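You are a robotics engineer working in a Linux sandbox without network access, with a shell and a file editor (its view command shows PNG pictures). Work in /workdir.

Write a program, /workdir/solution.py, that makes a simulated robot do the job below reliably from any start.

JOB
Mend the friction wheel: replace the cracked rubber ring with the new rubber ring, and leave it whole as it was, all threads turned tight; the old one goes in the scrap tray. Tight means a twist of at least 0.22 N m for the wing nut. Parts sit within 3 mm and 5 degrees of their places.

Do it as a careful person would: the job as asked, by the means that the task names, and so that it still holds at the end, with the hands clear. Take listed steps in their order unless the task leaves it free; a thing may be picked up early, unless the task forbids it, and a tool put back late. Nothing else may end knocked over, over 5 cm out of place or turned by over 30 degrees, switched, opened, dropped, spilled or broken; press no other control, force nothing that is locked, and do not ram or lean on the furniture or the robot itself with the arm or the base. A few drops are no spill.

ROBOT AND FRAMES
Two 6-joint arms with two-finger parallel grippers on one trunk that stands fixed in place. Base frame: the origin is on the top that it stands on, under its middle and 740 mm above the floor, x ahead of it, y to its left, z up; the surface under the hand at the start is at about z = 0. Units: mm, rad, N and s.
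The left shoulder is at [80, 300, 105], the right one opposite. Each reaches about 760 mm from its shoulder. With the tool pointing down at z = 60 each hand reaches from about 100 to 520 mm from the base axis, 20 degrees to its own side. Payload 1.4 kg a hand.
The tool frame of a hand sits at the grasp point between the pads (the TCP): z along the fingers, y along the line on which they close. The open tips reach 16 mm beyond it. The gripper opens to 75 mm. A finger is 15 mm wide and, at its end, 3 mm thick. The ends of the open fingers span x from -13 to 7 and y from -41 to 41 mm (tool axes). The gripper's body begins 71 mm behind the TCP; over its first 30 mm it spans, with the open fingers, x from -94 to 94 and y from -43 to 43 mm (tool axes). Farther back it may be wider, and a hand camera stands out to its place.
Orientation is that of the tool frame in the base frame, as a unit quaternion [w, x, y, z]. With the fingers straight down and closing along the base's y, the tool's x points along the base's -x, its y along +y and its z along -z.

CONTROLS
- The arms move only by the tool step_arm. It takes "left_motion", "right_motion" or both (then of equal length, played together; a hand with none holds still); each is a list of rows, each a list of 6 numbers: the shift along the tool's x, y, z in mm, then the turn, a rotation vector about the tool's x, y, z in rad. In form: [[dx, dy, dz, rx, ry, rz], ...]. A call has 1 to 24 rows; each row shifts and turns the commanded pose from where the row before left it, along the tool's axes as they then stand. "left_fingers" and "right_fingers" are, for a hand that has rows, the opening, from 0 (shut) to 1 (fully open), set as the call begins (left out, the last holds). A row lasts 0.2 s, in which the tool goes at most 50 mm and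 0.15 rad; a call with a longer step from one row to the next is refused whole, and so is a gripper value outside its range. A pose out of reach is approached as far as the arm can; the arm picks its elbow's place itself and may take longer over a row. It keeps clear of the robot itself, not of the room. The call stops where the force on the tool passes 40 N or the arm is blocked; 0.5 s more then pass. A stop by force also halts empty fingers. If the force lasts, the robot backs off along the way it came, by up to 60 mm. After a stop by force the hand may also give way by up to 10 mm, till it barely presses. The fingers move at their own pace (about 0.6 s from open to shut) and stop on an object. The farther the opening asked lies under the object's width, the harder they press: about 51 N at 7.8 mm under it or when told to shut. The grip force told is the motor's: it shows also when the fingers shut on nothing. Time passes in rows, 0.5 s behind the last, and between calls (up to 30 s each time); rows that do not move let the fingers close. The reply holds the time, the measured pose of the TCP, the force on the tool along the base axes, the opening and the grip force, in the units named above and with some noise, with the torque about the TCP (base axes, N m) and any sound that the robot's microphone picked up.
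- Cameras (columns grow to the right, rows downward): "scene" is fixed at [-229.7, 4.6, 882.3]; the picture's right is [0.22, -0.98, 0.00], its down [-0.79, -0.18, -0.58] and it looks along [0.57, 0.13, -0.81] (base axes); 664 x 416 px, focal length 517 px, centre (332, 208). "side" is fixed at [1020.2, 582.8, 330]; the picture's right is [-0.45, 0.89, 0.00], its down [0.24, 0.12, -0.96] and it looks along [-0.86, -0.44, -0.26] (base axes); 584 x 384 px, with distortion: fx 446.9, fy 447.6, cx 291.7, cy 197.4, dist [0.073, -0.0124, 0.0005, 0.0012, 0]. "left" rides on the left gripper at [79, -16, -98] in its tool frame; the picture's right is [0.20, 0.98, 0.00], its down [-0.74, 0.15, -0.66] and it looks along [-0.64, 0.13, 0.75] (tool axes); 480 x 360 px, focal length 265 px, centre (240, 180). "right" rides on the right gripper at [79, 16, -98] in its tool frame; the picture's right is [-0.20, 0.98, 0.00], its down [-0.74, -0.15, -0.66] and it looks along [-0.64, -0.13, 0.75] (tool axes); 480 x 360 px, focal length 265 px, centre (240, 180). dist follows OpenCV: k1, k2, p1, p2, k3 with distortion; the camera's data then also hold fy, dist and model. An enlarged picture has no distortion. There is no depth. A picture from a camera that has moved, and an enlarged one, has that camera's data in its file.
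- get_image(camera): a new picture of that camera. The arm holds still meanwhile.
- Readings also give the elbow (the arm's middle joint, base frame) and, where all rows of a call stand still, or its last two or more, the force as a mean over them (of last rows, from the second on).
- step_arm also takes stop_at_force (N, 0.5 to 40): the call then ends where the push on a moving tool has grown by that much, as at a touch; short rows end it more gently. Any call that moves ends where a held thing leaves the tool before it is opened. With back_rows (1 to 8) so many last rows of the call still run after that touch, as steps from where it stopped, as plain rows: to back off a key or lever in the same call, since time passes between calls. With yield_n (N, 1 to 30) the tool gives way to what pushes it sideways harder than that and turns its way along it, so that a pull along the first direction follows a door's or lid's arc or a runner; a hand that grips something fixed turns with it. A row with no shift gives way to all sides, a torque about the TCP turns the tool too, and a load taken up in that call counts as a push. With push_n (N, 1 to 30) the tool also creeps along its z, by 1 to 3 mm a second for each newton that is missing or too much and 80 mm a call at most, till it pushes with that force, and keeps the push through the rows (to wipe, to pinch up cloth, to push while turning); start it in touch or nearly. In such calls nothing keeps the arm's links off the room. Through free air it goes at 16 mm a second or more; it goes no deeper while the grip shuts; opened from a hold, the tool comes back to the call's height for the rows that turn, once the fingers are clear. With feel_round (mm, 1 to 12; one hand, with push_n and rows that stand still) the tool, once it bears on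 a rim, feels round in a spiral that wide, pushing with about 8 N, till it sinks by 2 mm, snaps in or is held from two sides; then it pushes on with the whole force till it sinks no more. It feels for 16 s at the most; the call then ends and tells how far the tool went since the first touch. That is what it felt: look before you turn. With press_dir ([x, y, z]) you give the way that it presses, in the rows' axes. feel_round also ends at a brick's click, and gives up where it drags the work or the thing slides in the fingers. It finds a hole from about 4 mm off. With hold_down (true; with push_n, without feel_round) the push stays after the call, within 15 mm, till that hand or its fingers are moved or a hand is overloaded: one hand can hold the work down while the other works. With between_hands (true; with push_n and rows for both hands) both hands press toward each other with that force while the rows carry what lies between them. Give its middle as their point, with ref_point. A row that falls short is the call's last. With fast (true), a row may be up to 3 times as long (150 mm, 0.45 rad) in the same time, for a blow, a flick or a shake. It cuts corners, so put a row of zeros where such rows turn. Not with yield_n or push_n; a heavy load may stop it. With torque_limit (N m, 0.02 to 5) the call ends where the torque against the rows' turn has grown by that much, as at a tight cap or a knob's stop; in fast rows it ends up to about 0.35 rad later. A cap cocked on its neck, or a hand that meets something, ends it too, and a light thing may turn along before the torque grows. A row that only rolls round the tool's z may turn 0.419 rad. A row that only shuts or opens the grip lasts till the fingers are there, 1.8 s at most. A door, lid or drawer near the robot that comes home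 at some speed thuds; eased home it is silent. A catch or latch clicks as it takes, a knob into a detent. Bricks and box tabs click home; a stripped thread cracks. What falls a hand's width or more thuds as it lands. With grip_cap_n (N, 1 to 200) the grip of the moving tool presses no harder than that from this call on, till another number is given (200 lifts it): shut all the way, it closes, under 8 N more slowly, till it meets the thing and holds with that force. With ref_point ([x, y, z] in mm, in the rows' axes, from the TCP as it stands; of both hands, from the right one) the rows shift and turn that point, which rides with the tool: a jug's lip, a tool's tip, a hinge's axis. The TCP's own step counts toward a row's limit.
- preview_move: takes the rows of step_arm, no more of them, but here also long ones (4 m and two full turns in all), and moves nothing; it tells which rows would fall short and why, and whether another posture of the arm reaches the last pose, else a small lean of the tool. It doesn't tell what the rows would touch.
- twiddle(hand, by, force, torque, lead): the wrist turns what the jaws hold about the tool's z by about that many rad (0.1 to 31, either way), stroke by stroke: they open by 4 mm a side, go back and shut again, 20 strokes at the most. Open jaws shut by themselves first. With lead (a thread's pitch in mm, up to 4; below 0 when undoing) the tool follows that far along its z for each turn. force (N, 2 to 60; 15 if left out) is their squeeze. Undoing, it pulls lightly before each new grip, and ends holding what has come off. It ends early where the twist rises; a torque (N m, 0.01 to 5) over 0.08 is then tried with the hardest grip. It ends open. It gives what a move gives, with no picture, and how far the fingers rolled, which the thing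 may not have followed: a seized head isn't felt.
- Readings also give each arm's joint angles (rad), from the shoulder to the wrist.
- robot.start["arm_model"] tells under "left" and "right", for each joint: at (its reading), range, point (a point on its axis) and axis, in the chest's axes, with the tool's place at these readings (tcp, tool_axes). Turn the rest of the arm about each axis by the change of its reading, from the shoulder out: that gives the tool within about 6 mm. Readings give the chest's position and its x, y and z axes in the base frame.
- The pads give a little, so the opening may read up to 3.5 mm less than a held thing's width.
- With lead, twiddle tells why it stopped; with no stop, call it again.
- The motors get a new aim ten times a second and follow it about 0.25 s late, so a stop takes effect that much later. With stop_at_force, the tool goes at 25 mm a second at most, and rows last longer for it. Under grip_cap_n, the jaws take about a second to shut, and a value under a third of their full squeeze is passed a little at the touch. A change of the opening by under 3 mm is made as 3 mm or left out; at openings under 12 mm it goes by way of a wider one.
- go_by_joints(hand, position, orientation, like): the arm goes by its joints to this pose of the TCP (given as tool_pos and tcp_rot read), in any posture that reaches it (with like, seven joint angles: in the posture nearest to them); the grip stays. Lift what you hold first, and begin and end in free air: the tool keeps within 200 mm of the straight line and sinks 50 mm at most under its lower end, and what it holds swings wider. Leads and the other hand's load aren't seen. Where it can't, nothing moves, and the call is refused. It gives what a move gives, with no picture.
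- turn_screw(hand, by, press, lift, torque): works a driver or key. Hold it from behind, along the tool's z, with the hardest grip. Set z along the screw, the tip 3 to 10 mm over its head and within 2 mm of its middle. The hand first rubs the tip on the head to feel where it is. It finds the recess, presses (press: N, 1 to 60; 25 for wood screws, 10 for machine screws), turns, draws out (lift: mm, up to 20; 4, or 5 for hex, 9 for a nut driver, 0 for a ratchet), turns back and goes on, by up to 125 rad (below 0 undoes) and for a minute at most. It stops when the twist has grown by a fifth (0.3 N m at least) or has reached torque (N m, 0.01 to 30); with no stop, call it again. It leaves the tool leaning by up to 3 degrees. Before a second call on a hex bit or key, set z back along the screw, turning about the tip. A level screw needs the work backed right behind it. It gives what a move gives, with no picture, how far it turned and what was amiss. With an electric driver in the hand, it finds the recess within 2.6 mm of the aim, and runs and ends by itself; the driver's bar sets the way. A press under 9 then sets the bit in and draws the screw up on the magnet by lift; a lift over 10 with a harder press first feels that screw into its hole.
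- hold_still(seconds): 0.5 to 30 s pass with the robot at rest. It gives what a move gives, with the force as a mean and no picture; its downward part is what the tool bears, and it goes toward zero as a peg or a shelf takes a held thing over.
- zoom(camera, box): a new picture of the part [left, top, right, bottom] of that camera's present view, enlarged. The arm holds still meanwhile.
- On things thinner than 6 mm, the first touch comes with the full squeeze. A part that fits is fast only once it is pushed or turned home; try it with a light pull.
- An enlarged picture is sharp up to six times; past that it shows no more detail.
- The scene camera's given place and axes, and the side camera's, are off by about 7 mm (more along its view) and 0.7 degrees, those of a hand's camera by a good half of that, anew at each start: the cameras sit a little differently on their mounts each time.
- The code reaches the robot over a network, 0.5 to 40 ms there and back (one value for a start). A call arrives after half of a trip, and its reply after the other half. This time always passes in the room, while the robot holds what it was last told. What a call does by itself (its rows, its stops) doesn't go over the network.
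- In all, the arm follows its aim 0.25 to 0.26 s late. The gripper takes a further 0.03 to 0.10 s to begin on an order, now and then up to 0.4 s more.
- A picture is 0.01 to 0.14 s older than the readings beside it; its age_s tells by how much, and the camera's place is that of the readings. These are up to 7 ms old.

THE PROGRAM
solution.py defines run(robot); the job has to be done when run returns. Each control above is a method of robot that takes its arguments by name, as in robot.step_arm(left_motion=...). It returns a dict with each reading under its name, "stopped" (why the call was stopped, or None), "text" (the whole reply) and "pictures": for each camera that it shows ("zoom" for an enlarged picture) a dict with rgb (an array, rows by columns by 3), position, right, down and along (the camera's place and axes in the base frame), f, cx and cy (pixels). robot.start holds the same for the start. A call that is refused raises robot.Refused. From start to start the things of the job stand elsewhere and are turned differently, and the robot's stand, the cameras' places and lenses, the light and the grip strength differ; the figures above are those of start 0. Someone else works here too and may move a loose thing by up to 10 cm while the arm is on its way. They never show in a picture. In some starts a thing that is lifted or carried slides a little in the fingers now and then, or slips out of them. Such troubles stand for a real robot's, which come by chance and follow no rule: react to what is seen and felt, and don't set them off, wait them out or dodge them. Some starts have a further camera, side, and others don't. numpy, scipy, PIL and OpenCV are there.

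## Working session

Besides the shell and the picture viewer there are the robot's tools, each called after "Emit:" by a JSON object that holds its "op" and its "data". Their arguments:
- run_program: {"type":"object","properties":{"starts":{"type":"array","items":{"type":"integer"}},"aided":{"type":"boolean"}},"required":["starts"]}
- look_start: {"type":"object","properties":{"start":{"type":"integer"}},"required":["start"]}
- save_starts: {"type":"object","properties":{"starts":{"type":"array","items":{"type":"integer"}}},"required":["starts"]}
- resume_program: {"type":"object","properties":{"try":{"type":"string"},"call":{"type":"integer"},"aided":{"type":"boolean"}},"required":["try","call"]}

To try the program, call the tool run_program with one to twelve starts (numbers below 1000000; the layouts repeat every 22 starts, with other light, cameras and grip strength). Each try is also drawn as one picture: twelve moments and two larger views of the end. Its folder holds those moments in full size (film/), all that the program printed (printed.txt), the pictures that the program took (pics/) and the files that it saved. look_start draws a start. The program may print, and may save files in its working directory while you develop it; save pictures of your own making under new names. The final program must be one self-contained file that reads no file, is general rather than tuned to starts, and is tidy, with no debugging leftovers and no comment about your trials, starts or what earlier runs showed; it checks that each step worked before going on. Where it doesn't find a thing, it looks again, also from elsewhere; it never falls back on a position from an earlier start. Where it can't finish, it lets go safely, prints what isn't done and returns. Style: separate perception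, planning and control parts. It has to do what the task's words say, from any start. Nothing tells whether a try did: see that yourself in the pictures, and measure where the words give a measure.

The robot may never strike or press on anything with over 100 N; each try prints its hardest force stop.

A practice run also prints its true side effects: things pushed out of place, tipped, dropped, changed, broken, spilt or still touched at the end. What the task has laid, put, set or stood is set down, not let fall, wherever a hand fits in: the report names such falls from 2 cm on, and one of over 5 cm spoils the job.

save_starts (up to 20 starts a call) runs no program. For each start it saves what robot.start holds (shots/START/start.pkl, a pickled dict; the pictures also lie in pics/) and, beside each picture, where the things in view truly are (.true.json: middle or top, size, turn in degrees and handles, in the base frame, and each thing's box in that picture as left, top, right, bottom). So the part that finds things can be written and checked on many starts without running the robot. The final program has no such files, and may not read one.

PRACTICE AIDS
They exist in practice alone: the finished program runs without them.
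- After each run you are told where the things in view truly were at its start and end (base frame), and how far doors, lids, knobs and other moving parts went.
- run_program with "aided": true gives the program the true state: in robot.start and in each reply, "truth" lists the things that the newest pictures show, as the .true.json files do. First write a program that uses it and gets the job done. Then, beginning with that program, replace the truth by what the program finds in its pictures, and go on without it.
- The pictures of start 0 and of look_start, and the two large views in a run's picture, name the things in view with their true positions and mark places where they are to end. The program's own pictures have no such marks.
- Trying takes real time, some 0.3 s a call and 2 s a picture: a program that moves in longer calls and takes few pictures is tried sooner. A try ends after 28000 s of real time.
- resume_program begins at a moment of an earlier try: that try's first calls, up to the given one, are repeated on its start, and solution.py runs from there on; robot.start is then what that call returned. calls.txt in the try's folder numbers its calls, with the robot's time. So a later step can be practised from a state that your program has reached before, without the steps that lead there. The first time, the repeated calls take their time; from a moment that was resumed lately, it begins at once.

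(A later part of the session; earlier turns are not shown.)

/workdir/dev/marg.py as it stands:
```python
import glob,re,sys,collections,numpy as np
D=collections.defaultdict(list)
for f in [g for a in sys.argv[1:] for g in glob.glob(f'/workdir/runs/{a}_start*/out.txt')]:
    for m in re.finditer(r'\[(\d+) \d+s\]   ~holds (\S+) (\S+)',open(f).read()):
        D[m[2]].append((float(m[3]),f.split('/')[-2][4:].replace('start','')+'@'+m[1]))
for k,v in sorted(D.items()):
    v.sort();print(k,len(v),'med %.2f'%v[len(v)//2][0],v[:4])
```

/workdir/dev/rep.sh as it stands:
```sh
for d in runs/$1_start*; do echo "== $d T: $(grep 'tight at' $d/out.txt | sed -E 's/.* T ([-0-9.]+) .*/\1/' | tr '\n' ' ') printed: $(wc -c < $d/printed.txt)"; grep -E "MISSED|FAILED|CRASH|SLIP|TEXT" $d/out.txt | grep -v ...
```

Emit:
{"op": "run_program", "data": {"starts": [130,132,133,134,135,136,137,138,139,140,141,142]}}

```text
start 130: the program ran to its end; ended at 1104 s after 608 calls; force stops 0; side effects: none; picture: runs/040_start130/film.png
truly, at the start (base frame, mm): new rubber ring middle [252.0, -234.0, 8.0], turned 130.0 degrees; clamp plate middle [368.0, 127.0, 56.0], turned -135.0 degrees; wing nut middle [336.0, 95.0, 59.0], turned -135.0 degrees; wing nut middle [411.0, 116.0, 59.0], turned -135.0 degrees; wing nut middle [356.0, 171.0, 59.0], turned -135.0 degrees; cracked rubber ring middle [368.0, 127.0, 38.0], turned -135.0 degrees; scrap top [518.0, 392.0, 4.0], turned -162.0 degrees; scrap tray middle [518.0, 392.0, 15.0], turned -162.0 degrees; leaflet middle [599.0, -9.0, 133.0], turned -117.0 degrees
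truly, at the end (base frame, mm): new rubber ring middle [369.0, 126.0, 38.0], turned -162.0 degrees; clamp plate middle [368.0, 127.0, 56.0], turned -135.0 degrees; wing nut middle [336.0, 95.0, 58.0], turned 20.0 degrees; wing nut middle [411.0, 116.0, 58.0], turned 37.0 degrees; wing nut middle [356.0, 171.0, 58.0], turned 35.0 degrees; cracked rubber ring middle [518.0, 395.0, 12.0], turned -22.0 degrees; scrap top [518.0, 392.0, 4.0], turned -162.0 degrees; scrap tray middle [518.0, 392.0, 15.0], turned -162.0 degrees

start 132: the program ran to its end; ended at 1159 s after 661 calls; force stops 0; side effects: none; picture: runs/040_start132/film.png
truly, at the start (base frame, mm): new rubber ring middle [258.0, -267.0, 8.0], turned 77.0 degrees; clamp plate middle [332.0, 92.0, 56.0], turned -135.0 degrees; wing nut middle [301.0, 60.0, 59.0], turned -135.0 degrees; wing nut middle [376.0, 80.0, 59.0], turned -135.0 degrees; wing nut middle [321.0, 135.0, 59.0], turned -135.0 degrees; cracked rubber ring middle [332.0, 92.0, 38.0], turned -135.0 degrees; scrap top [446.0, 331.0, 4.0], turned -147.0 degrees; scrap tray middle [446.0, 331.0, 15.0], turned -147.0 degrees; leaflet middle [606.0, -34.0, 133.0], turned -135.0 degrees
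truly, at the end (base frame, mm): new rubber ring middle [333.0, 92.0, 38.0], turned -179.0 degrees; clamp plate middle [333.0, 92.0, 56.0], turned -135.0 degrees; wing nut middle [301.0, 60.0, 58.0], turned 22.0 degrees; wing nut middle [376.0, 80.0, 58.0], turned 25.0 degrees; wing nut middle [321.0, 135.0, 58.0], turned -152.0 degrees; cracked rubber ring middle [445.0, 333.0, 12.0], turned -102.0 degrees; scrap top [446.0, 331.0, 4.0], turned -147.0 degrees; scrap tray middle [446.0, 331.0, 15.0], turned -147.0 degrees

start 133: the program ran to its end; ended at 1016 s after 563 calls; force stops 0; side effects: none; picture: runs/040_start133/film.png
truly, at the start (base frame, mm): new rubber ring middle [145.0, 78.0, 8.0], turned -43.0 degrees; clamp plate middle [332.0, 233.0, 56.0], turned -135.0 degrees; wing nut middle [301.0, 202.0, 59.0], turned -135.0 degrees; wing nut middle [376.0, 222.0, 59.0], turned -135.0 degrees; wing nut middle [321.0, 277.0, 59.0], turned -135.0 degrees; cracked rubber ring middle [332.0, 233.0, 38.0], turned -135.0 degrees; scrap top [473.0, 499.0, 4.0], turned -155.0 degrees; leaflet middle [591.0, 147.0, 133.0], turned -149.0 degrees; scrap tray middle [473.0, 499.0, 15.0], turned -155.0 degrees
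truly, at the end (base frame, mm): new rubber ring middle [333.0, 234.0, 38.0], turned 7.0 degrees; clamp plate middle [333.0, 233.0, 56.0], turned -135.0 degrees; wing nut middle [301.0, 202.0, 58.0], turned -140.0 degrees; wing nut middle [376.0, 222.0, 58.0], turned -126.0 degrees; wing nut middle [321.0, 277.0, 58.0], turned -119.0 degrees; cracked rubber ring middle [469.0, 499.0, 12.0], turned -25.0 degrees; scrap top [473.0, 499.0, 4.0], turned -155.0 degrees; scrap tray middle [473.0, 499.0, 15.0], turned -155.0 degrees; leaflet middle [591.0, 147.0, 133.0], turned -149.0 degrees

start 134: the program ran to its end; ended at 1058 s after 554 calls; force stops 0; side effects: none; picture: runs/040_start134/film.png
truly, at the start (base frame, mm): new rubber ring middle [147.0, -128.0, 8.0], turned -113.0 degrees; clamp plate middle [297.0, 127.0, 56.0], turned -135.0 degrees; wing nut middle [265.0, 95.0, 59.0], turned -135.0 degrees; wing nut middle [340.0, 116.0, 59.0], turned -135.0 degrees; wing nut middle [285.0, 171.0, 59.0], turned -135.0 degrees; cracked rubber ring middle [297.0, 127.0, 38.0], turned -135.0 degrees; scrap top [492.0, 270.0, 4.0], turned -167.0 degrees; scrap tray middle [492.0, 270.0, 15.0], turned -167.0 degrees; leaflet middle [551.0, -69.0, 133.0], turned -135.0 degrees
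truly, at the end (base frame, mm): new rubber ring middle [298.0, 128.0, 38.0], turned -76.0 degrees; clamp plate middle [297.0, 127.0, 56.0], turned -136.0 degrees; wing nut middle [265.0, 95.0, 58.0], turned 21.0 degrees; wing nut middle [340.0, 116.0, 58.0], turned 37.0 degrees; wing nut middle [285.0, 171.0, 58.0], turned 34.0 degrees; cracked rubber ring middle [490.0, 270.0, 12.0], turned -122.0 degrees; scrap top [492.0, 270.0, 4.0], turned -167.0 degrees; scrap tray middle [492.0, 270.0, 15.0], turned -167.0 degrees; leaflet middle [551.0, -69.0, 133.0], turned -135.0 degrees

start 135: the program ran to its end; ended at 1114 s after 605 calls; force stops 0; side effects: none; picture: runs/040_start135/film.png
truly, at the start (base frame, mm): new rubber ring middle [203.0, -145.0, 8.0], turned 104.0 degrees; clamp plate middle [368.0, 198.0, 56.0], turned -135.0 degrees; wing nut middle [336.0, 166.0, 59.0], turned -135.0 degrees; wing nut middle [411.0, 186.0, 59.0], turned -135.0 degrees; wing nut middle [356.0, 241.0, 59.0], turned -135.0 degrees; cracked rubber ring middle [368.0, 198.0, 38.0], turned -135.0 degrees; scrap top [589.0, 397.0, 4.0], turned -145.0 degrees; scrap tray middle [589.0, 397.0, 15.0], turned -145.0 degrees; leaflet middle [617.0, 36.0, 133.0], turned -133.0 degrees
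truly, at the end (base frame, mm): new rubber ring middle [368.0, 198.0, 38.0], turned 145.0 degrees; clamp plate middle [367.0, 198.0, 56.0], turned -135.0 degrees; wing nut middle [336.0, 166.0, 58.0], turned 42.0 degrees; wing nut middle [411.0, 186.0, 58.0], turned -130.0 degrees; wing nut middle [356.0, 241.0, 58.0], turned -129.0 degrees; cracked rubber ring middle [586.0, 400.0, 12.0], turned -18.0 degrees; scrap top [589.0, 397.0, 4.0], turned -145.0 degrees; scrap tray middle [589.0, 397.0, 15.0], turned -145.0 degrees

start 136: the program ran to its end; ended at 1149 s after 639 calls; force stops 0; side effects: none; picture: runs/040_start136/film.png
truly, at the start (base frame, mm): new rubber ring middle [200.0, 57.0, 8.0], turned -154.0 degrees; clamp plate middle [438.0, 198.0, 56.0], turned -135.0 degrees; wing nut middle [407.0, 166.0, 59.0], turned -135.0 degrees; wing nut middle [482.0, 186.0, 59.0], turned -135.0 degrees; wing nut middle [427.0, 241.0, 59.0], turned -135.0 degrees; cracked rubber ring middle [438.0, 198.0, 38.0], turned -135.0 degrees; scrap top [661.0, 441.0, 4.0], turned -151.0 degrees; scrap tray middle [661.0, 441.0, 15.0], turned -151.0 degrees; leaflet middle [612.0, -21.0, 133.0], turned -144.0 degrees
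truly, at the end (base frame, mm): new rubber ring middle [439.0, 197.0, 38.0], turned -131.0 degrees; clamp plate middle [439.0, 197.0, 56.0], turned -135.0 degrees; wing nut middle [407.0, 166.0, 58.0], turned -141.0 degrees; wing nut middle [482.0, 186.0, 58.0], turned -125.0 degrees; wing nut middle [427.0, 241.0, 58.0], turned -161.0 degrees; cracked rubber ring middle [660.0, 442.0, 12.0], turned -176.0 degrees; scrap top [661.0, 441.0, 4.0], turned -151.0 degrees

start 137: the program ran to its end; ended at 1157 s after 640 calls; force stops 0; side effects: none; picture: runs/040_start137/film.png
truly, at the start (base frame, mm): new rubber ring middle [198.0, 40.0, 8.0], turned -148.0 degrees; clamp plate middle [403.0, 233.0, 56.0], turned -135.0 degrees; wing nut middle [371.0, 202.0, 59.0], turned -135.0 degrees; wing nut middle [447.0, 222.0, 59.0], turned -135.0 degrees; wing nut middle [391.0, 277.0, 59.0], turned -135.0 degrees; cracked rubber ring middle [403.0, 233.0, 38.0], turned -135.0 degrees; scrap top [561.0, 480.0, 4.0], turned -151.0 degrees; scrap tray middle [561.0, 480.0, 15.0], turned -151.0 degrees; leaflet middle [694.0, 121.0, 133.0], turned -126.0 degrees
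truly, at the end (base frame, mm): new rubber ring middle [404.0, 233.0, 38.0], turned -124.0 degrees; clamp plate middle [403.0, 233.0, 56.0], turned -135.0 degrees; wing nut middle [371.0, 202.0, 58.0], turned 105.0 degrees; wing nut middle [447.0, 222.0, 58.0], turned 88.0 degrees; wing nut middle [391.0, 277.0, 58.0], turned 125.0 degrees; cracked rubber ring middle [562.0, 480.0, 12.0], turned -165.0 degrees; scrap top [561.0, 480.0, 4.0], turned -151.0 degrees; scrap tray middle [561.0, 480.0, 15.0], turned -151.0 degrees

start 138: the program ran to its end; ended at 1137 s after 618 calls; force stops 0; side effects: none; picture: runs/040_start138/film.png
truly, at the start (base frame, mm): new rubber ring middle [264.0, -153.0, 8.0], turned -15.0 degrees; clamp plate middle [438.0, 198.0, 56.0], turned -135.0 degrees; wing nut middle [407.0, 166.0, 59.0], turned -135.0 degrees; wing nut middle [482.0, 186.0, 59.0], turned -135.0 degrees; wing nut middle [427.0, 241.0, 59.0], turned -135.0 degrees; cracked rubber ring middle [438.0, 198.0, 38.0], turned -135.0 degrees; scrap top [613.0, 403.0, 4.0], turned -160.0 degrees; scrap tray middle [613.0, 403.0, 15.0], turned -160.0 degrees; leaflet middle [692.0, 66.0, 133.0], turned -136.0 degrees
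truly, at the end (base frame, mm): new rubber ring middle [439.0, 198.0, 38.0], turned 43.0 degrees; clamp plate middle [439.0, 198.0, 56.0], turned -135.0 degrees; wing nut middle [407.0, 166.0, 58.0], turned -126.0 degrees; wing nut middle [482.0, 186.0, 58.0], turned -153.0 degrees; wing nut middle [427.0, 241.0, 58.0], turned -119.0 degrees; cracked rubber ring middle [614.0, 405.0, 12.0], turned -170.0 degrees; scrap top [613.0, 403.0, 4.0], turned -160.0 degrees; scrap tray middle [613.0, 403.0, 15.0], turned -160.0 degrees

start 139: the program ran to its end; ended at 1041 s after 563 calls; force stops 0; side effects: none; picture: runs/040_start139/film.png
truly, at the start (base frame, mm): new rubber ring middle [205.0, -6.0, 8.0], turned -135.0 degrees; clamp plate middle [403.0, 163.0, 56.0], turned -135.0 degrees; wing nut middle [371.0, 131.0, 59.0], turned -135.0 degrees; wing nut middle [447.0, 151.0, 59.0], turned -135.0 degrees; wing nut middle [391.0, 206.0, 59.0], turned -135.0 degrees; cracked rubber ring middle [403.0, 163.0, 38.0], turned -135.0 degrees; scrap tray middle [531.0, 432.0, 15.0], turned -110.0 degrees; leaflet middle [625.0, -74.0, 133.0], turned -133.0 degrees
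truly, at the end (base frame, mm): new rubber ring middle [403.0, 162.0, 38.0], turned -99.0 degrees; clamp plate middle [404.0, 163.0, 56.0], turned -135.0 degrees; wing nut middle [371.0, 131.0, 58.0], turned 29.0 degrees; wing nut middle [447.0, 151.0, 58.0], turned 156.0 degrees; wing nut middle [391.0, 206.0, 58.0], turned 105.0 degrees; cracked rubber ring middle [525.0, 432.0, 12.0], turned -68.0 degrees; scrap tray middle [531.0, 432.0, 15.0], turned -110.0 degrees

start 140: the program ran to its end; ended at 1045 s after 550 calls; force stops 0; side effects: none; picture: runs/040_start140/film.png
truly, at the start (base frame, mm): new rubber ring middle [261.0, 30.0, 8.0], turned -8.0 degrees; clamp plate middle [438.0, 198.0, 56.0], turned -135.0 degrees; wing nut middle [407.0, 166.0, 59.0], turned -135.0 degrees; wing nut middle [482.0, 186.0, 59.0], turned -135.0 degrees; wing nut middle [427.0, 241.0, 59.0], turned -135.0 degrees; cracked rubber ring middle [438.0, 198.0, 38.0], turned -135.0 degrees; scrap top [653.0, 319.0, 4.0], turned -118.0 degrees; scrap tray middle [653.0, 319.0, 15.0], turned -118.0 degrees; leaflet middle [606.0, -94.0, 133.0], turned -135.0 degrees
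truly, at the end (base frame, mm): new rubber ring middle [438.0, 199.0, 38.0], turned 46.0 degrees; clamp plate middle [439.0, 198.0, 56.0], turned -135.0 degrees; wing nut middle [407.0, 166.0, 58.0], turned 98.0 degrees; wing nut middle [482.0, 186.0, 58.0], turned -130.0 degrees; wing nut middle [427.0, 241.0, 58.0], turned -117.0 degrees; cracked rubber ring middle [650.0, 318.0, 12.0], turned -80.0 degrees; scrap top [653.0, 319.0, 4.0], turned -118.0 degrees; leaflet middle [606.0, -94.0, 133.0], turned -135.0 degrees

start 141: the program ran to its end; ended at 1032 s after 547 calls; force stops 0; side effects: none; picture: runs/040_start141/film.png
truly, at the start (base frame, mm): new rubber ring middle [281.0, 237.0, 8.0], turned 50.0 degrees; clamp plate middle [438.0, 198.0, 56.0], turned -135.0 degrees; wing nut middle [407.0, 166.0, 59.0], turned -135.0 degrees; wing nut middle [482.0, 186.0, 59.0], turned -135.0 degrees; wing nut middle [427.0, 241.0, 59.0], turned -135.0 degrees; cracked rubber ring middle [438.0, 198.0, 38.0], turned -135.0 degrees; scrap top [681.0, 305.0, 4.0], turned -134.0 degrees; scrap tray middle [681.0, 305.0, 15.0], turned -134.0 degrees; leaflet middle [557.0, -68.0, 133.0], turned -126.0 degrees
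truly, at the end (base frame, mm): new rubber ring middle [438.0, 198.0, 38.0], turned 23.0 degrees; clamp plate middle [438.0, 197.0, 56.0], turned -135.0 degrees; wing nut middle [407.0, 166.0, 58.0], turned -141.0 degrees; wing nut middle [482.0, 186.0, 58.0], turned -130.0 degrees; wing nut middle [427.0, 241.0, 58.0], turned -119.0 degrees; cracked rubber ring middle [679.0, 304.0, 12.0], turned -80.0 degrees; scrap top [682.0, 305.0, 4.0], turned -134.0 degrees; leaflet middle [557.0, -68.0, 133.0], turned -126.0 degrees

start 142: the program ran to its end; ended at 1062 s after 558 calls; force stops 0; side effects: none; picture: runs/040_start142/film.png
truly, at the start (base frame, mm): new rubber ring middle [247.0, -38.0, 8.0], turned -112.0 degrees; clamp plate middle [403.0, 233.0, 56.0], turned -135.0 degrees; wing nut middle [371.0, 202.0, 59.0], turned -135.0 degrees; wing nut middle [447.0, 222.0, 59.0], turned -135.0 degrees; wing nut middle [391.0, 277.0, 59.0], turned -135.0 degrees; cracked rubber ring middle [403.0, 233.0, 38.0], turned -135.0 degrees; scrap top [559.0, 503.0, 4.0], turned -108.0 degrees; scrap tray middle [559.0, 503.0, 15.0], turned -108.0 degrees; leaflet middle [656.0, 135.0, 133.0], turned -143.0 degrees
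truly, at the end (base frame, mm): new rubber ring middle [404.0, 233.0, 38.0], turned -77.0 degrees; clamp plate middle [403.0, 234.0, 56.0], turned -134.0 degrees; wing nut middle [371.0, 202.0, 58.0], turned -132.0 degrees; wing nut middle [447.0, 222.0, 58.0], turned 179.0 degrees; wing nut middle [391.0, 277.0, 58.0], turned -113.0 degrees; cracked rubber ring middle [553.0, 503.0, 12.0], turned -2.0 degrees; scrap top [559.0, 503.0, 4.0], turned -108.0 degrees; scrap tray middle [559.0, 503.0, 15.0], turned -108.0 degrees
```

```bash
cd /workdir; ls -d src_0*; [ -d src_040 ] || cp -r src src_040; sh dev/rep.sh 040 | cut -c1-150; python dev/marg.py 040 | awk '{s=$0; sub(/.*\[\(/,"",s); if (s+0<1.35) print}'; python dev/leaf.py 30 040
```

```text
src_018
src_020
src_023
src_030
src_032
src_037
src_038
src_039
== runs/040_start130 T: 0.59 0.71 0.67 0.59 0.55 0.53  printed: 0
== runs/040_start132 T: 0.68 0.75 0.58 0.61 0.57 0.53  printed: 0
[383 638s] TEXT ['stopped in row 1 (left hand): the held thing left the tool; the commanded pose is now the measured one'] 0.0
[383 638s] SLIP nut 1 [316.1 122.4  83.9] yaw -124 tilt 0.7 None
[383 638s] MISSED the nut 1 slipped out of the fingers
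== runs/040_start133 T: 0.53 0.53 0.58 0.59 0.72 0.76  printed: 0
[250 479s] MISSED the new ring isn't where it was
== runs/040_start134 T: 0.58 0.56 0.62 0.67 0.63 0.55  printed: 0
== runs/040_start135 T: 0.58 0.72 0.54 0.55 0.59 0.75  printed: 0
== runs/040_start136 T: 0.53 0.54 0.53 0.78 0.73 0.64  printed: 0
[360 622s] SLIP nut 1 [426.9 244.3  58.3] yaw -98 tilt 0.3 None
[360 622s] MISSED the nut 1 slipped out of the fingers
== runs/040_start137 T: 0.55 0.64 0.87 0.63 0.57 0.67  printed: 0
[337 585s] TEXT ['stopped in row 1 (left hand): the held thing left the tool; the commanded pose is now the measured one'] 0.0
[337 585s] SLIP nut 1 [394.6 276.3  87.2] yaw -94 tilt 0.6 None
[337 585s] MISSED the nut 1 slipped out of the fingers
== runs/040_start138 T: 0.66 0.84 0.59 0.56 0.56 0.54  printed: 0
== runs/040_start139 T: 0.56 0.87 0.6 0.61 0.54 0.58  printed: 0
== runs/040_start140 T: 0.57 0.59 0.68 0.72 0.64 0.65  printed: 0
== runs/040_start141 T: 0.61 0.56 0.73 0.54 0.53 0.66  printed: 0
== runs/040_start142 T: 0.54 0.57 0.53 0.58 0.64 0.58  printed: 0
attempt>get_ready>calibrate_camera 12 med 1.52 [(1.19, '141@4'), (1.29, '142@4'), (1.34, '140@4'), (1.38, '137@4')]
attempt>get_ready>find_wheel 72 med 1.49 [(1.22, '133@12'), (1.26, '136@12'), (1.3, '141@12'), (1.32, '141@14')]
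get_ready>locate>find_wheel 12 med 1.61 [(1.3, '141@6'), (1.53, '133@6'), (1.55, '136@6'), (1.57, '138@6')]
put_ring>refit_load>fit_ring 28 med 1.90 [(0.9, '135@301'), (1.56, '130@305'), (1.6, '130@269'), (1.64, '132@297')]
screw_on_nut>pick_nut>find_nut 39 med 1.51 [(1.29, '135@431'), (1.43, '138@356'), (1.46, '132@413'), (1.46, '136@391')]
screw_on_nut>start_nut>fit_stud 86 med 1.60 [(1.3, '138@427'), (1.45, '135@440'), (1.45, '135@443'), (1.45, '136@464')]
seat_new_ring>pick_ring>fit_ring 14 med 2.43 [(0.03, '133@250'), (0.04, '133@247'), (2.33, '133@256'), (2.34, '134@256')]
take_off_nut>refit_load>fit_held_nut 36 med 1.98 [(1.31, '132@106'), (1.6, '132@208'), (1.62, '133@67'), (1.7, '134@122')]
0 040_start132 find the wheel: 26 @1 r fing [ 392. -300.  119.]
7 040_start139 find the wheel: 17 @1 r fing [ 383. -224.  124.]
```

```bash
cd /workdir && for r in 040_start132:355:392 038_start110:366:400 040_start136:325:366 040_start137:318:342; do IFS=: read a b c <<< "$r"; echo "== $a"; awk -F'[[ ]' -v b=$b -v c=$c '$2>=b && $2<=c' runs/$a/out.txt | grep -v "~holds" | cut -c1-140; done
```

```text
== 040_start132
[363 619s] refit [ 0.7  0.  -1.9 -0.  -1.1 -0. ]
[365 620s] stud [-0.7 -0.9  0. ]
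[368 622s] stud [-1.3 -1.9  0. ]
[379 630s] nut gap -3.9  o 14.8 F [-0.1  1.1  8.8] T 0.02 p [-0.7 -1.1 -3.5] h 111 None
[382 638s] pull 4.3  o 12.8 F [ 0.9  2.2 -5.9] T -0.02 p [1.  3.  2.4] h -90 None
[383 638s] TEXT ['stopped in row 1 (left hand): the held thing left the tool; the commanded pose is now the measured one'] 0.0
[383 638s] SLIP nut 1 [316.1 122.4  83.9] yaw -124 tilt 0.7 None
[383 638s] MISSED the nut 1 slipped out of the fingers
[386 642s] wings 57.00000000000001 55.3152591910509 None
[388 646s] wings 54.0 55.345006387526155 None
== 038_start110
[366 618s] locate nut 1 [289.3 205.4  -0.1] yaw 156 tilt 0.0 None
[368 619s] close [289.1 204.8  -0.6] yaw 156 tilt 0.0 None
[377 631s] refit [ 1.  -0.3 -1.   0.  -0.2  0. ]
[380 633s] stud [-1.7 -1.5  0. ]
[382 634s] stud [-1.4 -1.5  0. ]
[391 641s] nut gap -1.9  o 15.0 F [0.1 2.2 5.6] T 0.01 p [-0.  -0.9 -1.5] h 110 None
[394 648s] pull 3.8  o 13.2 F [-1.   1.8 -6.9] T 0.0 p [0.2 1.5 1.8] h -90 None
[395 649s] TEXT ['stopped in row 1 (left hand): the held thing left the tool; the commanded pose is now the measured one'] 0.0
[395 649s] SLIP nut 1 [320.6 117.8  79.5] yaw -125 tilt 0.8 None
[395 649s] MISSED the nut 1 slipped out of the fingers
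[398 653s] wings 51.0 52.80699055766934 None
[400 656s] wings 48.00000000000001 55.81787969833586 None
== 040_start136
[327 583s] stud [-0. -3.  0.]
[336 590s] nut gap -1.4  o 14.6 F [-0.5  1.4  4.3] T 0.03 p [ 0.4 -1.7 -0.5] h 110 None
[339 597s] pull 3.1  o 12.9 F [-0.2  1.8 -7.1] T -0.01 p [-0.7  2.6  1.2] h -90 None
[343 605s] refit [ 0.7  0.  -5.  -0.  -0.1  0. ]
[346 607s] stud [ 0.4 -0.2  0. ]
[349 608s] stud [ 0.2 -1.6  0. ]
[357 615s] nut gap -3.7  o 12.3 F [-0.7  0.8  8.2] T -0.02 p [-1.3 -2.5  2.3] h 110 None
[360 622s] SLIP nut 1 [426.9 244.3  58.3] yaw -98 tilt 0.3 None
[360 622s] MISSED the nut 1 slipped out of the fingers
[364 627s] wings 84.0 55.14796851675959 None
[366 630s] wings 84.0 58.8368539090755 None
== 040_start137
[318 566s] refit [ 1.5 -0.  -2.5  0.  -0.4 -0. ]
[321 568s] stud [ 0.5 -3.   0. ]
[324 569s] stud [ 0.5 -3.   0. ]
[333 577s] nut gap -1.6  o 14.8 F [0.5 0.  5.5] T -0.03 p [ 1.2 -0.9 -0.8] h 110 None
[336 584s] pull 6.0  o 12.6 F [-1.1  1.6 -8.4] T -0.01 p [-0.9  2.   3. ] h -90 None
[337 585s] TEXT ['stopped in row 1 (left hand): the held thing left the tool; the commanded pose is now the measured one'] 0.0
[337 585s] SLIP nut 1 [394.6 276.3  87.2] yaw -94 tilt 0.6 None
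[337 585s] MISSED the nut 1 slipped out of the fingers
[340 589s] wings 81.0 56.166769486376666 None
[342 592s] wings 78.0 57.637677715962354 None
```

```bash
cd /workdir && cat > dev/pull.py <<'E'
import glob,re,numpy as np,sys
R=[]
for d in sorted(glob.glob('runs/0[234]*_start*')):
    try: T=[l for l in open(d+'/out.txt').read().splitlines() if '~holds' not in l]
    except: continue
    if int(d[5:8])<24: continue
    for k,l in enumerate(T):
        m=re.search(r'\] pull (-?[\d.]+) +o ([\d.]+) F \[(.*?)\]',l)
        if not m: continue
        g=re.search(r'nut gap (-?[\d.]+) +o ([\d.]+)',T[k-1])
        if not g: continue
        ref=[x for x in T[max(0,k-6):k] if 'refit' in x]
        R.append((float(m[1]),float(m[2])-float(g[2]),float(m[3].split()[2]),float(g[1]),float(g[2]),d[5:],l.split()[0],ref[-1].split('refit')[1][:22] if ref else '',T[k+1].split('] ',1)[1][:28]))
A=np.array([r[:5] for r in R]);print(len(R));print(np.percentile(A,[0,1,5,25,50,75,95,99,100],axis=0).round(1))
for r in sorted(R,reverse=True)[:int(sys.argv[1])]: print('rise %.1f do %.1f Fz %.1f gap %.1f o %.1f'%r[:5],*r[5:])
E
python dev/pull.py 34
```

```text
326
[[  0.   -2.2 -12.8  -5.7  12.7]
 [  0.2  -1.8 -10.6  -5.2  14. ]
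 [  0.4  -1.2  -9.   -4.7  14.4]
 [  0.6  -0.3  -7.7  -4.1  14.7]
 [  0.8  -0.2  -6.6  -3.5  14.9]
 [  1.1   0.   -5.7  -1.9  15.2]
 [  2.9   0.   -3.6  -1.   15.4]
 [  9.    0.2  -0.5  -0.5  15.5]
 [ 15.3   0.2   0.    1.7  15.5]]
rise 15.3 do 0.0 Fz -0.6 gap -1.8 o 15.0 038_start116 [527  [ 1.2  0.3 -2.5 -0.   refit [-0.1 -0.   0.2 -0.  -
rise 13.1 do 0.0 Fz -1.1 gap -2.4 o 15.1 032_start82 [477  [ 2.2  0.7 -3.7  0.   refit [-0.1 -0.   0.   0.  -
rise 9.4 do 0.0 Fz 0.0 gap -1.8 o 15.0 035_start94 [447  [ 1.5  0.1 -1.9  0.   refit [-0.2 -0.1  0.2  0.  -
rise 9.1 do 0.0 Fz -1.7 gap -4.0 o 14.9 035_start83 [483  [ 1.1  0.4 -2.3 -0.   refit [-0.2 -0.1  0.2 -0.  -
rise 8.9 do 0.0 Fz -1.0 gap -1.9 o 15.2 040_start137 [450  [ 2.7 -0.3 -1.1  0.   refit [ 0. -0.  0.  0. -2. -
rise 8.3 do 0.0 Fz -0.3 gap -1.2 o 14.8 032_start81 [338  [ 2.1 -0.2 -2.4  0.   refit [-0.1 -0.1  0.2  0.  -
rise 7.4 do 0.0 Fz -1.4 gap -1.0 o 14.8 032_start81 [356  [-0.1 -0.1  0.2  0.   refit [ 0.2 -0.  -0.1  0.  -
rise 7.3 do 0.0 Fz -0.5 gap -1.1 o 15.0 024_start45 [326  [ 1.8  0.2 -2.3  0.   refit [ 0.1  0.  -0.   0.  -
rise 7.2 do 0.0 Fz -0.3 gap -1.0 o 15.0 024_start45 [343  [ 0.1  0.  -0.   0.   refit [ 0.1  0.  -0.1  0.  -
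rise 6.0 do -2.2 Fz -8.4 gap -1.6 o 14.8 040_start137 [336  [ 1.5 -0.  -2.5  0.   TEXT ['stopped in row 1 (lef
rise 5.6 do 0.0 Fz -0.6 gap -1.5 o 14.8 040_start137 [468  [ 0. -0.  0.  0. -2.  refit [-0.1 -0.   0.2  0.  -
rise 4.3 do -2.0 Fz -5.9 gap -3.9 o 14.8 040_start132 [382  [ 0.7  0.  -1.9 -0.   TEXT ['stopped in row 1 (lef
rise 3.8 do -1.8 Fz -6.9 gap -1.9 o 15.0 038_start110 [394  [ 1.  -0.3 -1.   0.   TEXT ['stopped in row 1 (lef
rise 3.6 do -1.9 Fz -6.8 gap -0.7 o 14.7 039_start129 [465  [ 1.1  0.4 -2.2 -0.   TEXT ['stopped in row 6 (lef
rise 3.2 do -1.5 Fz -9.0 gap -4.0 o 14.8 040_start138 [443  [ 2.  -0.2 -1.5  0.   refit [ 0.5  0.  -4.8  0.  -
rise 3.1 do -1.7 Fz -7.1 gap -1.4 o 14.6 040_start136 [339  [ 1.2  0.4 -2.7 -0.   refit [ 0.7  0.  -5.  -0.  -
rise 2.9 do -0.9 Fz -4.7 gap -3.9 o 15.0 037_start106 [472  [ 0.8 -0.9 -2.2  0.     ~regrip  o 30.0 F [ 1.3 -0
rise 2.9 do -1.7 Fz -6.2 gap -3.9 o 14.6 035_start91 [443  [ 1.4  0.5 -2.  -0.     ~regrip  o 30.0 F [ 2.  -1
rise 2.7 do -1.1 Fz -5.2 gap -0.7 o 14.8 031_start87 [463  [ 1.5  0.5 -2.7  0.     ~regrip  o 29.6 F [2.3 2.2
rise 2.5 do -0.9 Fz -8.2 gap -3.6 o 14.8 032_start85 [345  [ 1.1  0.3 -1.4 -0.     ~regrip  o 29.9 F [0.1 0.1
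rise 2.5 do -1.2 Fz -4.3 gap -3.9 o 14.8 032_start81 [505  [ 1.5  0.2 -1.7 -0.     ~regrip  o 29.6 F [ 2.2 -0
rise 2.4 do -0.3 Fz -4.3 gap -2.8 o 14.8 032_start85 [411  [ 0.2 -0.2 -1.2  0.     ~regrip  o 30.4 F [-2.3  0
rise 2.4 do -0.7 Fz -5.2 gap -3.2 o 14.4 031_start87 [329  [ 1.8  0.1 -2.9 -0.     ~regrip  o 29.6 F [-0.9 -0
rise 2.4 do -1.4 Fz -7.3 gap -3.2 o 14.4 035_start78 [330  [ 1.  -0.5 -2.5 -0.     ~regrip  o 30.0 F [0.3 0.7
rise 2.4 do -1.6 Fz -6.7 gap -1.7 o 15.0 038_start97 [332  [ 1.1  0.4 -1.8  0.     ~regrip  o 30.4 F [ 1.1 -0
rise 2.2 do -0.6 Fz -7.3 gap -2.3 o 15.0 039_start129 [337  [ 0.8  0.1 -2.   0.     ~regrip  o 30.4 F [ 1.6 -0
rise 2.2 do -0.7 Fz -6.4 gap -4.3 o 15.0 035_start94 [467  [-0.2 -0.1  0.2  0.     ~regrip  o 30.3 F [ 2.3 -0
rise 2.1 do -0.6 Fz -7.3 gap -2.2 o 14.8 024_start42 [451  [ 1.  -0.9 -1.6 -0.     ~regrip  o 30.2 F [-0.7 -0
rise 2.1 do -1.3 Fz -3.8 gap -4.7 o 14.7 038_start114 [339  [ 1.5  0.4 -2.1 -0.     ~regrip  o 30.4 F [ 1.2 -1
rise 2.0 do -1.3 Fz -6.2 gap -4.4 o 14.6 032_start80 [392  [ 0.9 -0.1 -1.7  0.     ~regrip  o 30.2 F [-0.1 -0
rise 1.9 do -0.2 Fz -6.1 gap -2.4 o 14.8 032_start82 [497  [-0.1 -0.   0.   0.     ~regrip  o 30.5 F [ 4.1 -0
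rise 1.9 do -0.4 Fz -4.4 gap -4.2 o 14.5 040_start132 [439  [ 0.3  0.7 -3.   0.     ~regrip  o 30.1 F [ 0.5 -0
rise 1.7 do -0.6 Fz -6.8 gap -2.7 o 15.0 039_start129 [584  [ 1.3  0.4 -1.9  0.     ~regrip  o 30.4 F [ 0.4 -0
rise 1.6 do 0.0 Fz -5.9 gap -1.4 o 15.2 024_start40 [466  [ 1.3 -0.3 -0.4  0.     ~regrip  o 30.0 F [ 1.  -1
```

```bash
cd /workdir && ls && grep -n "def start_nut" -A75 src/p4*.py
```

```text
__pycache__
dev
pics
runs
shots
solution.py
solution_020_final.py
src
src_018
src_020
src_023
src_030
src_032
src_037
src_038
src_039
src_040
start0
450:    def start_nut(self, name):
451-        """Sets the nut in the hand on its stud and turns it until a pull shows that the thread has caught."""
452-        arm, stud = self.arm, self.studs[name]
453-        azimuth = arm.azimuth(stud)
454-
455-        def holding(place, height, roll):
456-            return arm.holding_at(flat(place + [0, 0, height], azimuth + roll))
457-
458-        arm.travel(holding(stud, STUD_TOP + 26, ROLL_LIMIT))
459-        for offset in NEAR_MISSES:
460-            arm.refit_load(fit_held_nut, arm.look(apply(arm.pose, [0, 0, 12]), 20))
461-            place = stud
462-            for _ in range(2):
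463-                arm.settle(holding(place + offset, STUD_TOP + 26, ROLL_LIMIT), 1.0, 2)
464-                seen = fit_stud(arm.look(place + [0, 0, STUD_TOP], 30), place)
465-                DEBUG.p('stud', None if seen is None else seen - stud)  # dev
466-                place = place if seen is None else seen
467-            place = place + offset
468-            arm.move(holding(place, STUD_TOP + 5, ROLL_LIMIT), pace=10)
469-            arm.settle(holding(place, STUD_TOP + 4, ROLL_LIMIT), 0.6)
470-            gap = arm.lower(holding(place, STUD_TOP, ROLL_LIMIT))
471-            DEBUG.state(arm, 'nut gap %.1f' % gap, place + [0, 0, STUD_TOP + GRIP_HEIGHT], name=name)  # dev
472-            arm.move(holding(place, STUD_TOP + gap - 8, -np.pi / 2), swing=0.14, rest=0)
473-            rest = arm.position[2]
474-            arm.move(shift(z=18) @ arm.aim)
475-            DEBUG.state(arm, 'pull %.1f' % (arm.position[2] - rest), place + [0, 0, STUD_TOP + GRIP_HEIGHT], name=name)  # dev
476-            if arm.position[2] < rest + 3:
477-                arm.holds = None
478-                return
479-            arm.move(holding(stud, STUD_TOP + 26, -np.pi / 2), rest=0)
480-            arm.move(holding(stud, STUD_TOP + 26, ROLL_LIMIT))
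481-        raise Missed(f"{name} doesn't take the thread")
482-
483-    def screw_on_nut(self, name):
484-        arm = self.arm
485-        if name in self.threaded:
486-            self.threaded[name].engage(0.3)
487-        else:
488-            self.pick_nut(name)
489-            self.start_nut(name)
490-            self.threaded[name] = Wrench(arm, name, self.studs[name], STUD_TOP - 2.8)
491-            self.table.place(name, self.threaded[name].nut)
492-        wrench = self.threaded[name]
493-        wrench.tighten()
494-        DEBUG.state(arm, 'tight at %.1f' % wrench.height, name=name)  # dev
495-        if wrench.height > NUT_SEAT + 2.5:
496-            wrench.undo()
497-            del self.threaded[name]
498-            raise Missed(f"{name} jams before it is down")
499-        wrench.height = NUT_SEAT
500-        arm.release(NUT_OPENING)
501-
502-    def inspect(self):
503-        """Looks whether the plate and all three nuts are in their places."""
504-        arm, centre, unseen = self.arm, self.wheel[:3, 3], np.ones(3, bool)
505-        view, sideways = viewpoint(arm.kinematics, centre), direction(arm.azimuth(centre) + np.pi / 2)
506-        for aside in (0, 45, -45):
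507-            arm.travel(shift(*aside * sideways) @ view, FULL_OPENING)
508-            fit = fit_outlines(arm.look(), self.wheel, wheel_outlines(range(3)), [6, 3, 2], [3, 3, 3, 0.02, 0.02, 0.02])
509-            DEBUG.p('inspect', fit.support, fit.seen, to_step(invert(self.wheel) @ fit.pose))  # dev
510-            unseen &= ~(fit.holds() & (fit.support[3:] >= 10))
511-            if not unseen.any():
512-                return
513-        raise Failed("the wheel doesn't look whole")
514-
515-    def let_go(self):
516-        """Sets down what a hand still holds, and draws the hands back."""
517-        for arm in (self.arm, self.helper):
518-            if arm.holds:
519-                arm.lower(shift(z=-(arm.pose @ arm.load)[2, 3]) @ arm.pose)
520-            arm.release(max(arm.opening, min(arm.opening + 15, HUB_OPENING)))
521-            arm.retreat()
522-
523-
524-def run(robot):
525-    job = Job(robot)
```

```bash
cd /workdir && grep -n "class Wrench" -A260 src/p3*.py
```

```text
305:class Wrench:
306-    """Works a nut in half turns. Rolls count from the arm's azimuth, heights are those of the nut's underside."""
307-
308-    def __init__(self, arm, name, stud, height):
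309-        self.arm, self.name, self.stud, self.height = arm, name, stud, height
310-        self.azimuth = arm.azimuth(stud)
311-
312-    @property
313-    def roll(self):
314-        return wrap(heading_of(self.arm.aim) - self.azimuth)
315-
316-    @property
317-    def nut(self):
318-        return flat(self.stud + [0, 0, self.height])
319-
320-    def grip(self, roll, rise=0.0):
321-        """The fingers reach as low on the nut as the plate lets them."""
322-        return grip_from_above(self.nut, self.azimuth + roll, GRIP_HEIGHT + rise - min(self.height - NUT_SEAT, 2.5))
323-
324-    def engage(self, near):
325-        """Looks how the wings stand and brings the open fingers down beside them, at a roll near this one."""
326-        arm = self.arm
327-        arm.release(NUT_OPENING)
328-        arm.travel(self.grip(near, 34))
329-        heights = []
330-        for _ in range(2):
331-            picture = arm.look(apply(self.nut, [0, 0, NUT_H]), 25)
332-            heights.append(nut_height(picture, self.stud))
333-            if heights[-1] is not None:
334-                self.height = np.clip(self.height, heights[-1] - self.stud[2] - 4, heights[-1] - self.stud[2] + 4)
335-            yaw = wing_yaw(picture, spot_nut(picture, self.nut[:3, 3], 6).pose, "goldness")
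336-            DEBUG.p('wings', np.degrees(yaw), heights[-1], DEBUG.nut(arm))  # dev
337-            roll = near + wrap(yaw - self.azimuth - near, np.pi)
338-            arm.move(self.grip(roll, 27))
339-            arm.trim()
340-        if not any(heights):
341-            raise Gone(self.name, self.nut)
342-        arm.move(self.grip(roll), pace=8)
343-        arm.settle(self.grip(roll), 1.5)
344-
345-    def regrip(self, roll):
346-        """Lets go, rolls over the wings and comes down beside them."""
347-        above, turned, down = self.grip(self.roll, 32), self.grip(roll, 32), self.grip(roll)
348-        over = [above] * 2 + self.arm.line(above, turned, swing=0.4) + [turned]
349-        self.arm.follow([self.arm.aim] * 2 + over + [self.grip(roll, 12), down], NUT_OPENING, fast=True)
350-        DEBUG.state(self.arm, 'regrip', down[:3, 3], quiet=True)  # dev
351-        if np.linalg.norm(self.arm.position - down[:3, 3]) > (6.5 if self.arm.borne else 9):
352-            raise Missed(f"the fingers came down on {self.name}")
353-        self.arm.trim()
354-
355-    def check_grip(self):
356-        if abs(self.arm.opening - NUT_WIDTH) > 3.5:
357-            raise Missed(f"the fingers lost {self.name}")
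358-
359-    def stroke(self, roll, swing, pull=0.0, **options):
360-        """Shuts the fingers and turns, with a pull at the end if one is asked."""
361-        start = self.roll
362-        poses = [self.arm.aim] * 2 + self.arm.line(self.grip(start), self.grip(roll), swing=swing)
363-        stopped = self.arm.follow(poses + [self.grip(roll, pull)] * (2 if pull else 0), 0, fast=True, **options)
364-        DEBUG.state(self.arm, 'stroke %.1f' % self.height, self.grip(0.0)[:3, 3], quiet=True)  # dev
365-        self.check_grip()
366-        self.height = np.clip(self.height + PITCH * (self.roll - start) / (2 * np.pi), NUT_SEAT, STUD_TOP - 1.5)
367-        return stopped
368-
369-    def comes_away(self, roll, swing):
370-        """Turns to a roll and pulls; returns whether the nut follows."""
371-        arm, start = self.arm, self.arm.position[2]
372-        self.stroke(roll, swing, pull=16)
373-        if arm.position[2] < start + 3.5:
374-            return False
375-        arm.move(self.grip(self.roll, 30))
376-        DEBUG.state(arm, 'long pull', self.grip(0.0)[:3, 3], quiet=True)  # dev
377-        self.check_grip()
378-        return arm.position[2] > self.grip(roll, 14)[2, 3]
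379-
380-    def undo(self):
381-        """Turns the nut until it comes away in the fingers. At the stud's end it may need no more than the pull."""
382-        self.engage(-0.3)
383-        free = (self.height > STUD_TOP - 4 and self.comes_away(self.roll, 0.14)) or self.comes_away(ROLL_LIMIT, 0.14)
384-        for _ in range(30):
385-            if free:
386-                self.arm.holds, self.arm.load = self.name, invert(self.grip(0.0)) @ facing(self.nut, self.azimuth)
387-                return
388-            self.regrip(-np.pi / 2)
389-            free = self.comes_away(np.pi / 2, 0.38)
390-        raise Failed(f"{self.name} doesn't come off")
391-
392-    def tighten(self):
393-        """From fingers beside the wings, turns the nut down until it is tight."""
394-        resisting = False
395-        for _ in range(80):
396-            if self.roll < (-ROLL_LIMIT if resisting else 0.05 - np.pi / 2):
397-                self.regrip(self.roll + np.pi)
398-            if resisting:
399-                self.stroke(self.roll - 0.06, 0.14)
400-                if self.arm.twist > TIGHT_TWIST:
401-                    return
402-                resisting = self.arm.twist > 0.18
403-            else:
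404-                swing = 0.3 if self.height > NUT_SEAT + 1.5 else 0.14
405-                resisting = bool(self.stroke(-np.pi / 2, swing, torque_limit=0.22)) or self.arm.twist > 0.18
406-        raise Failed(f"{self.name} doesn't get tight")
```

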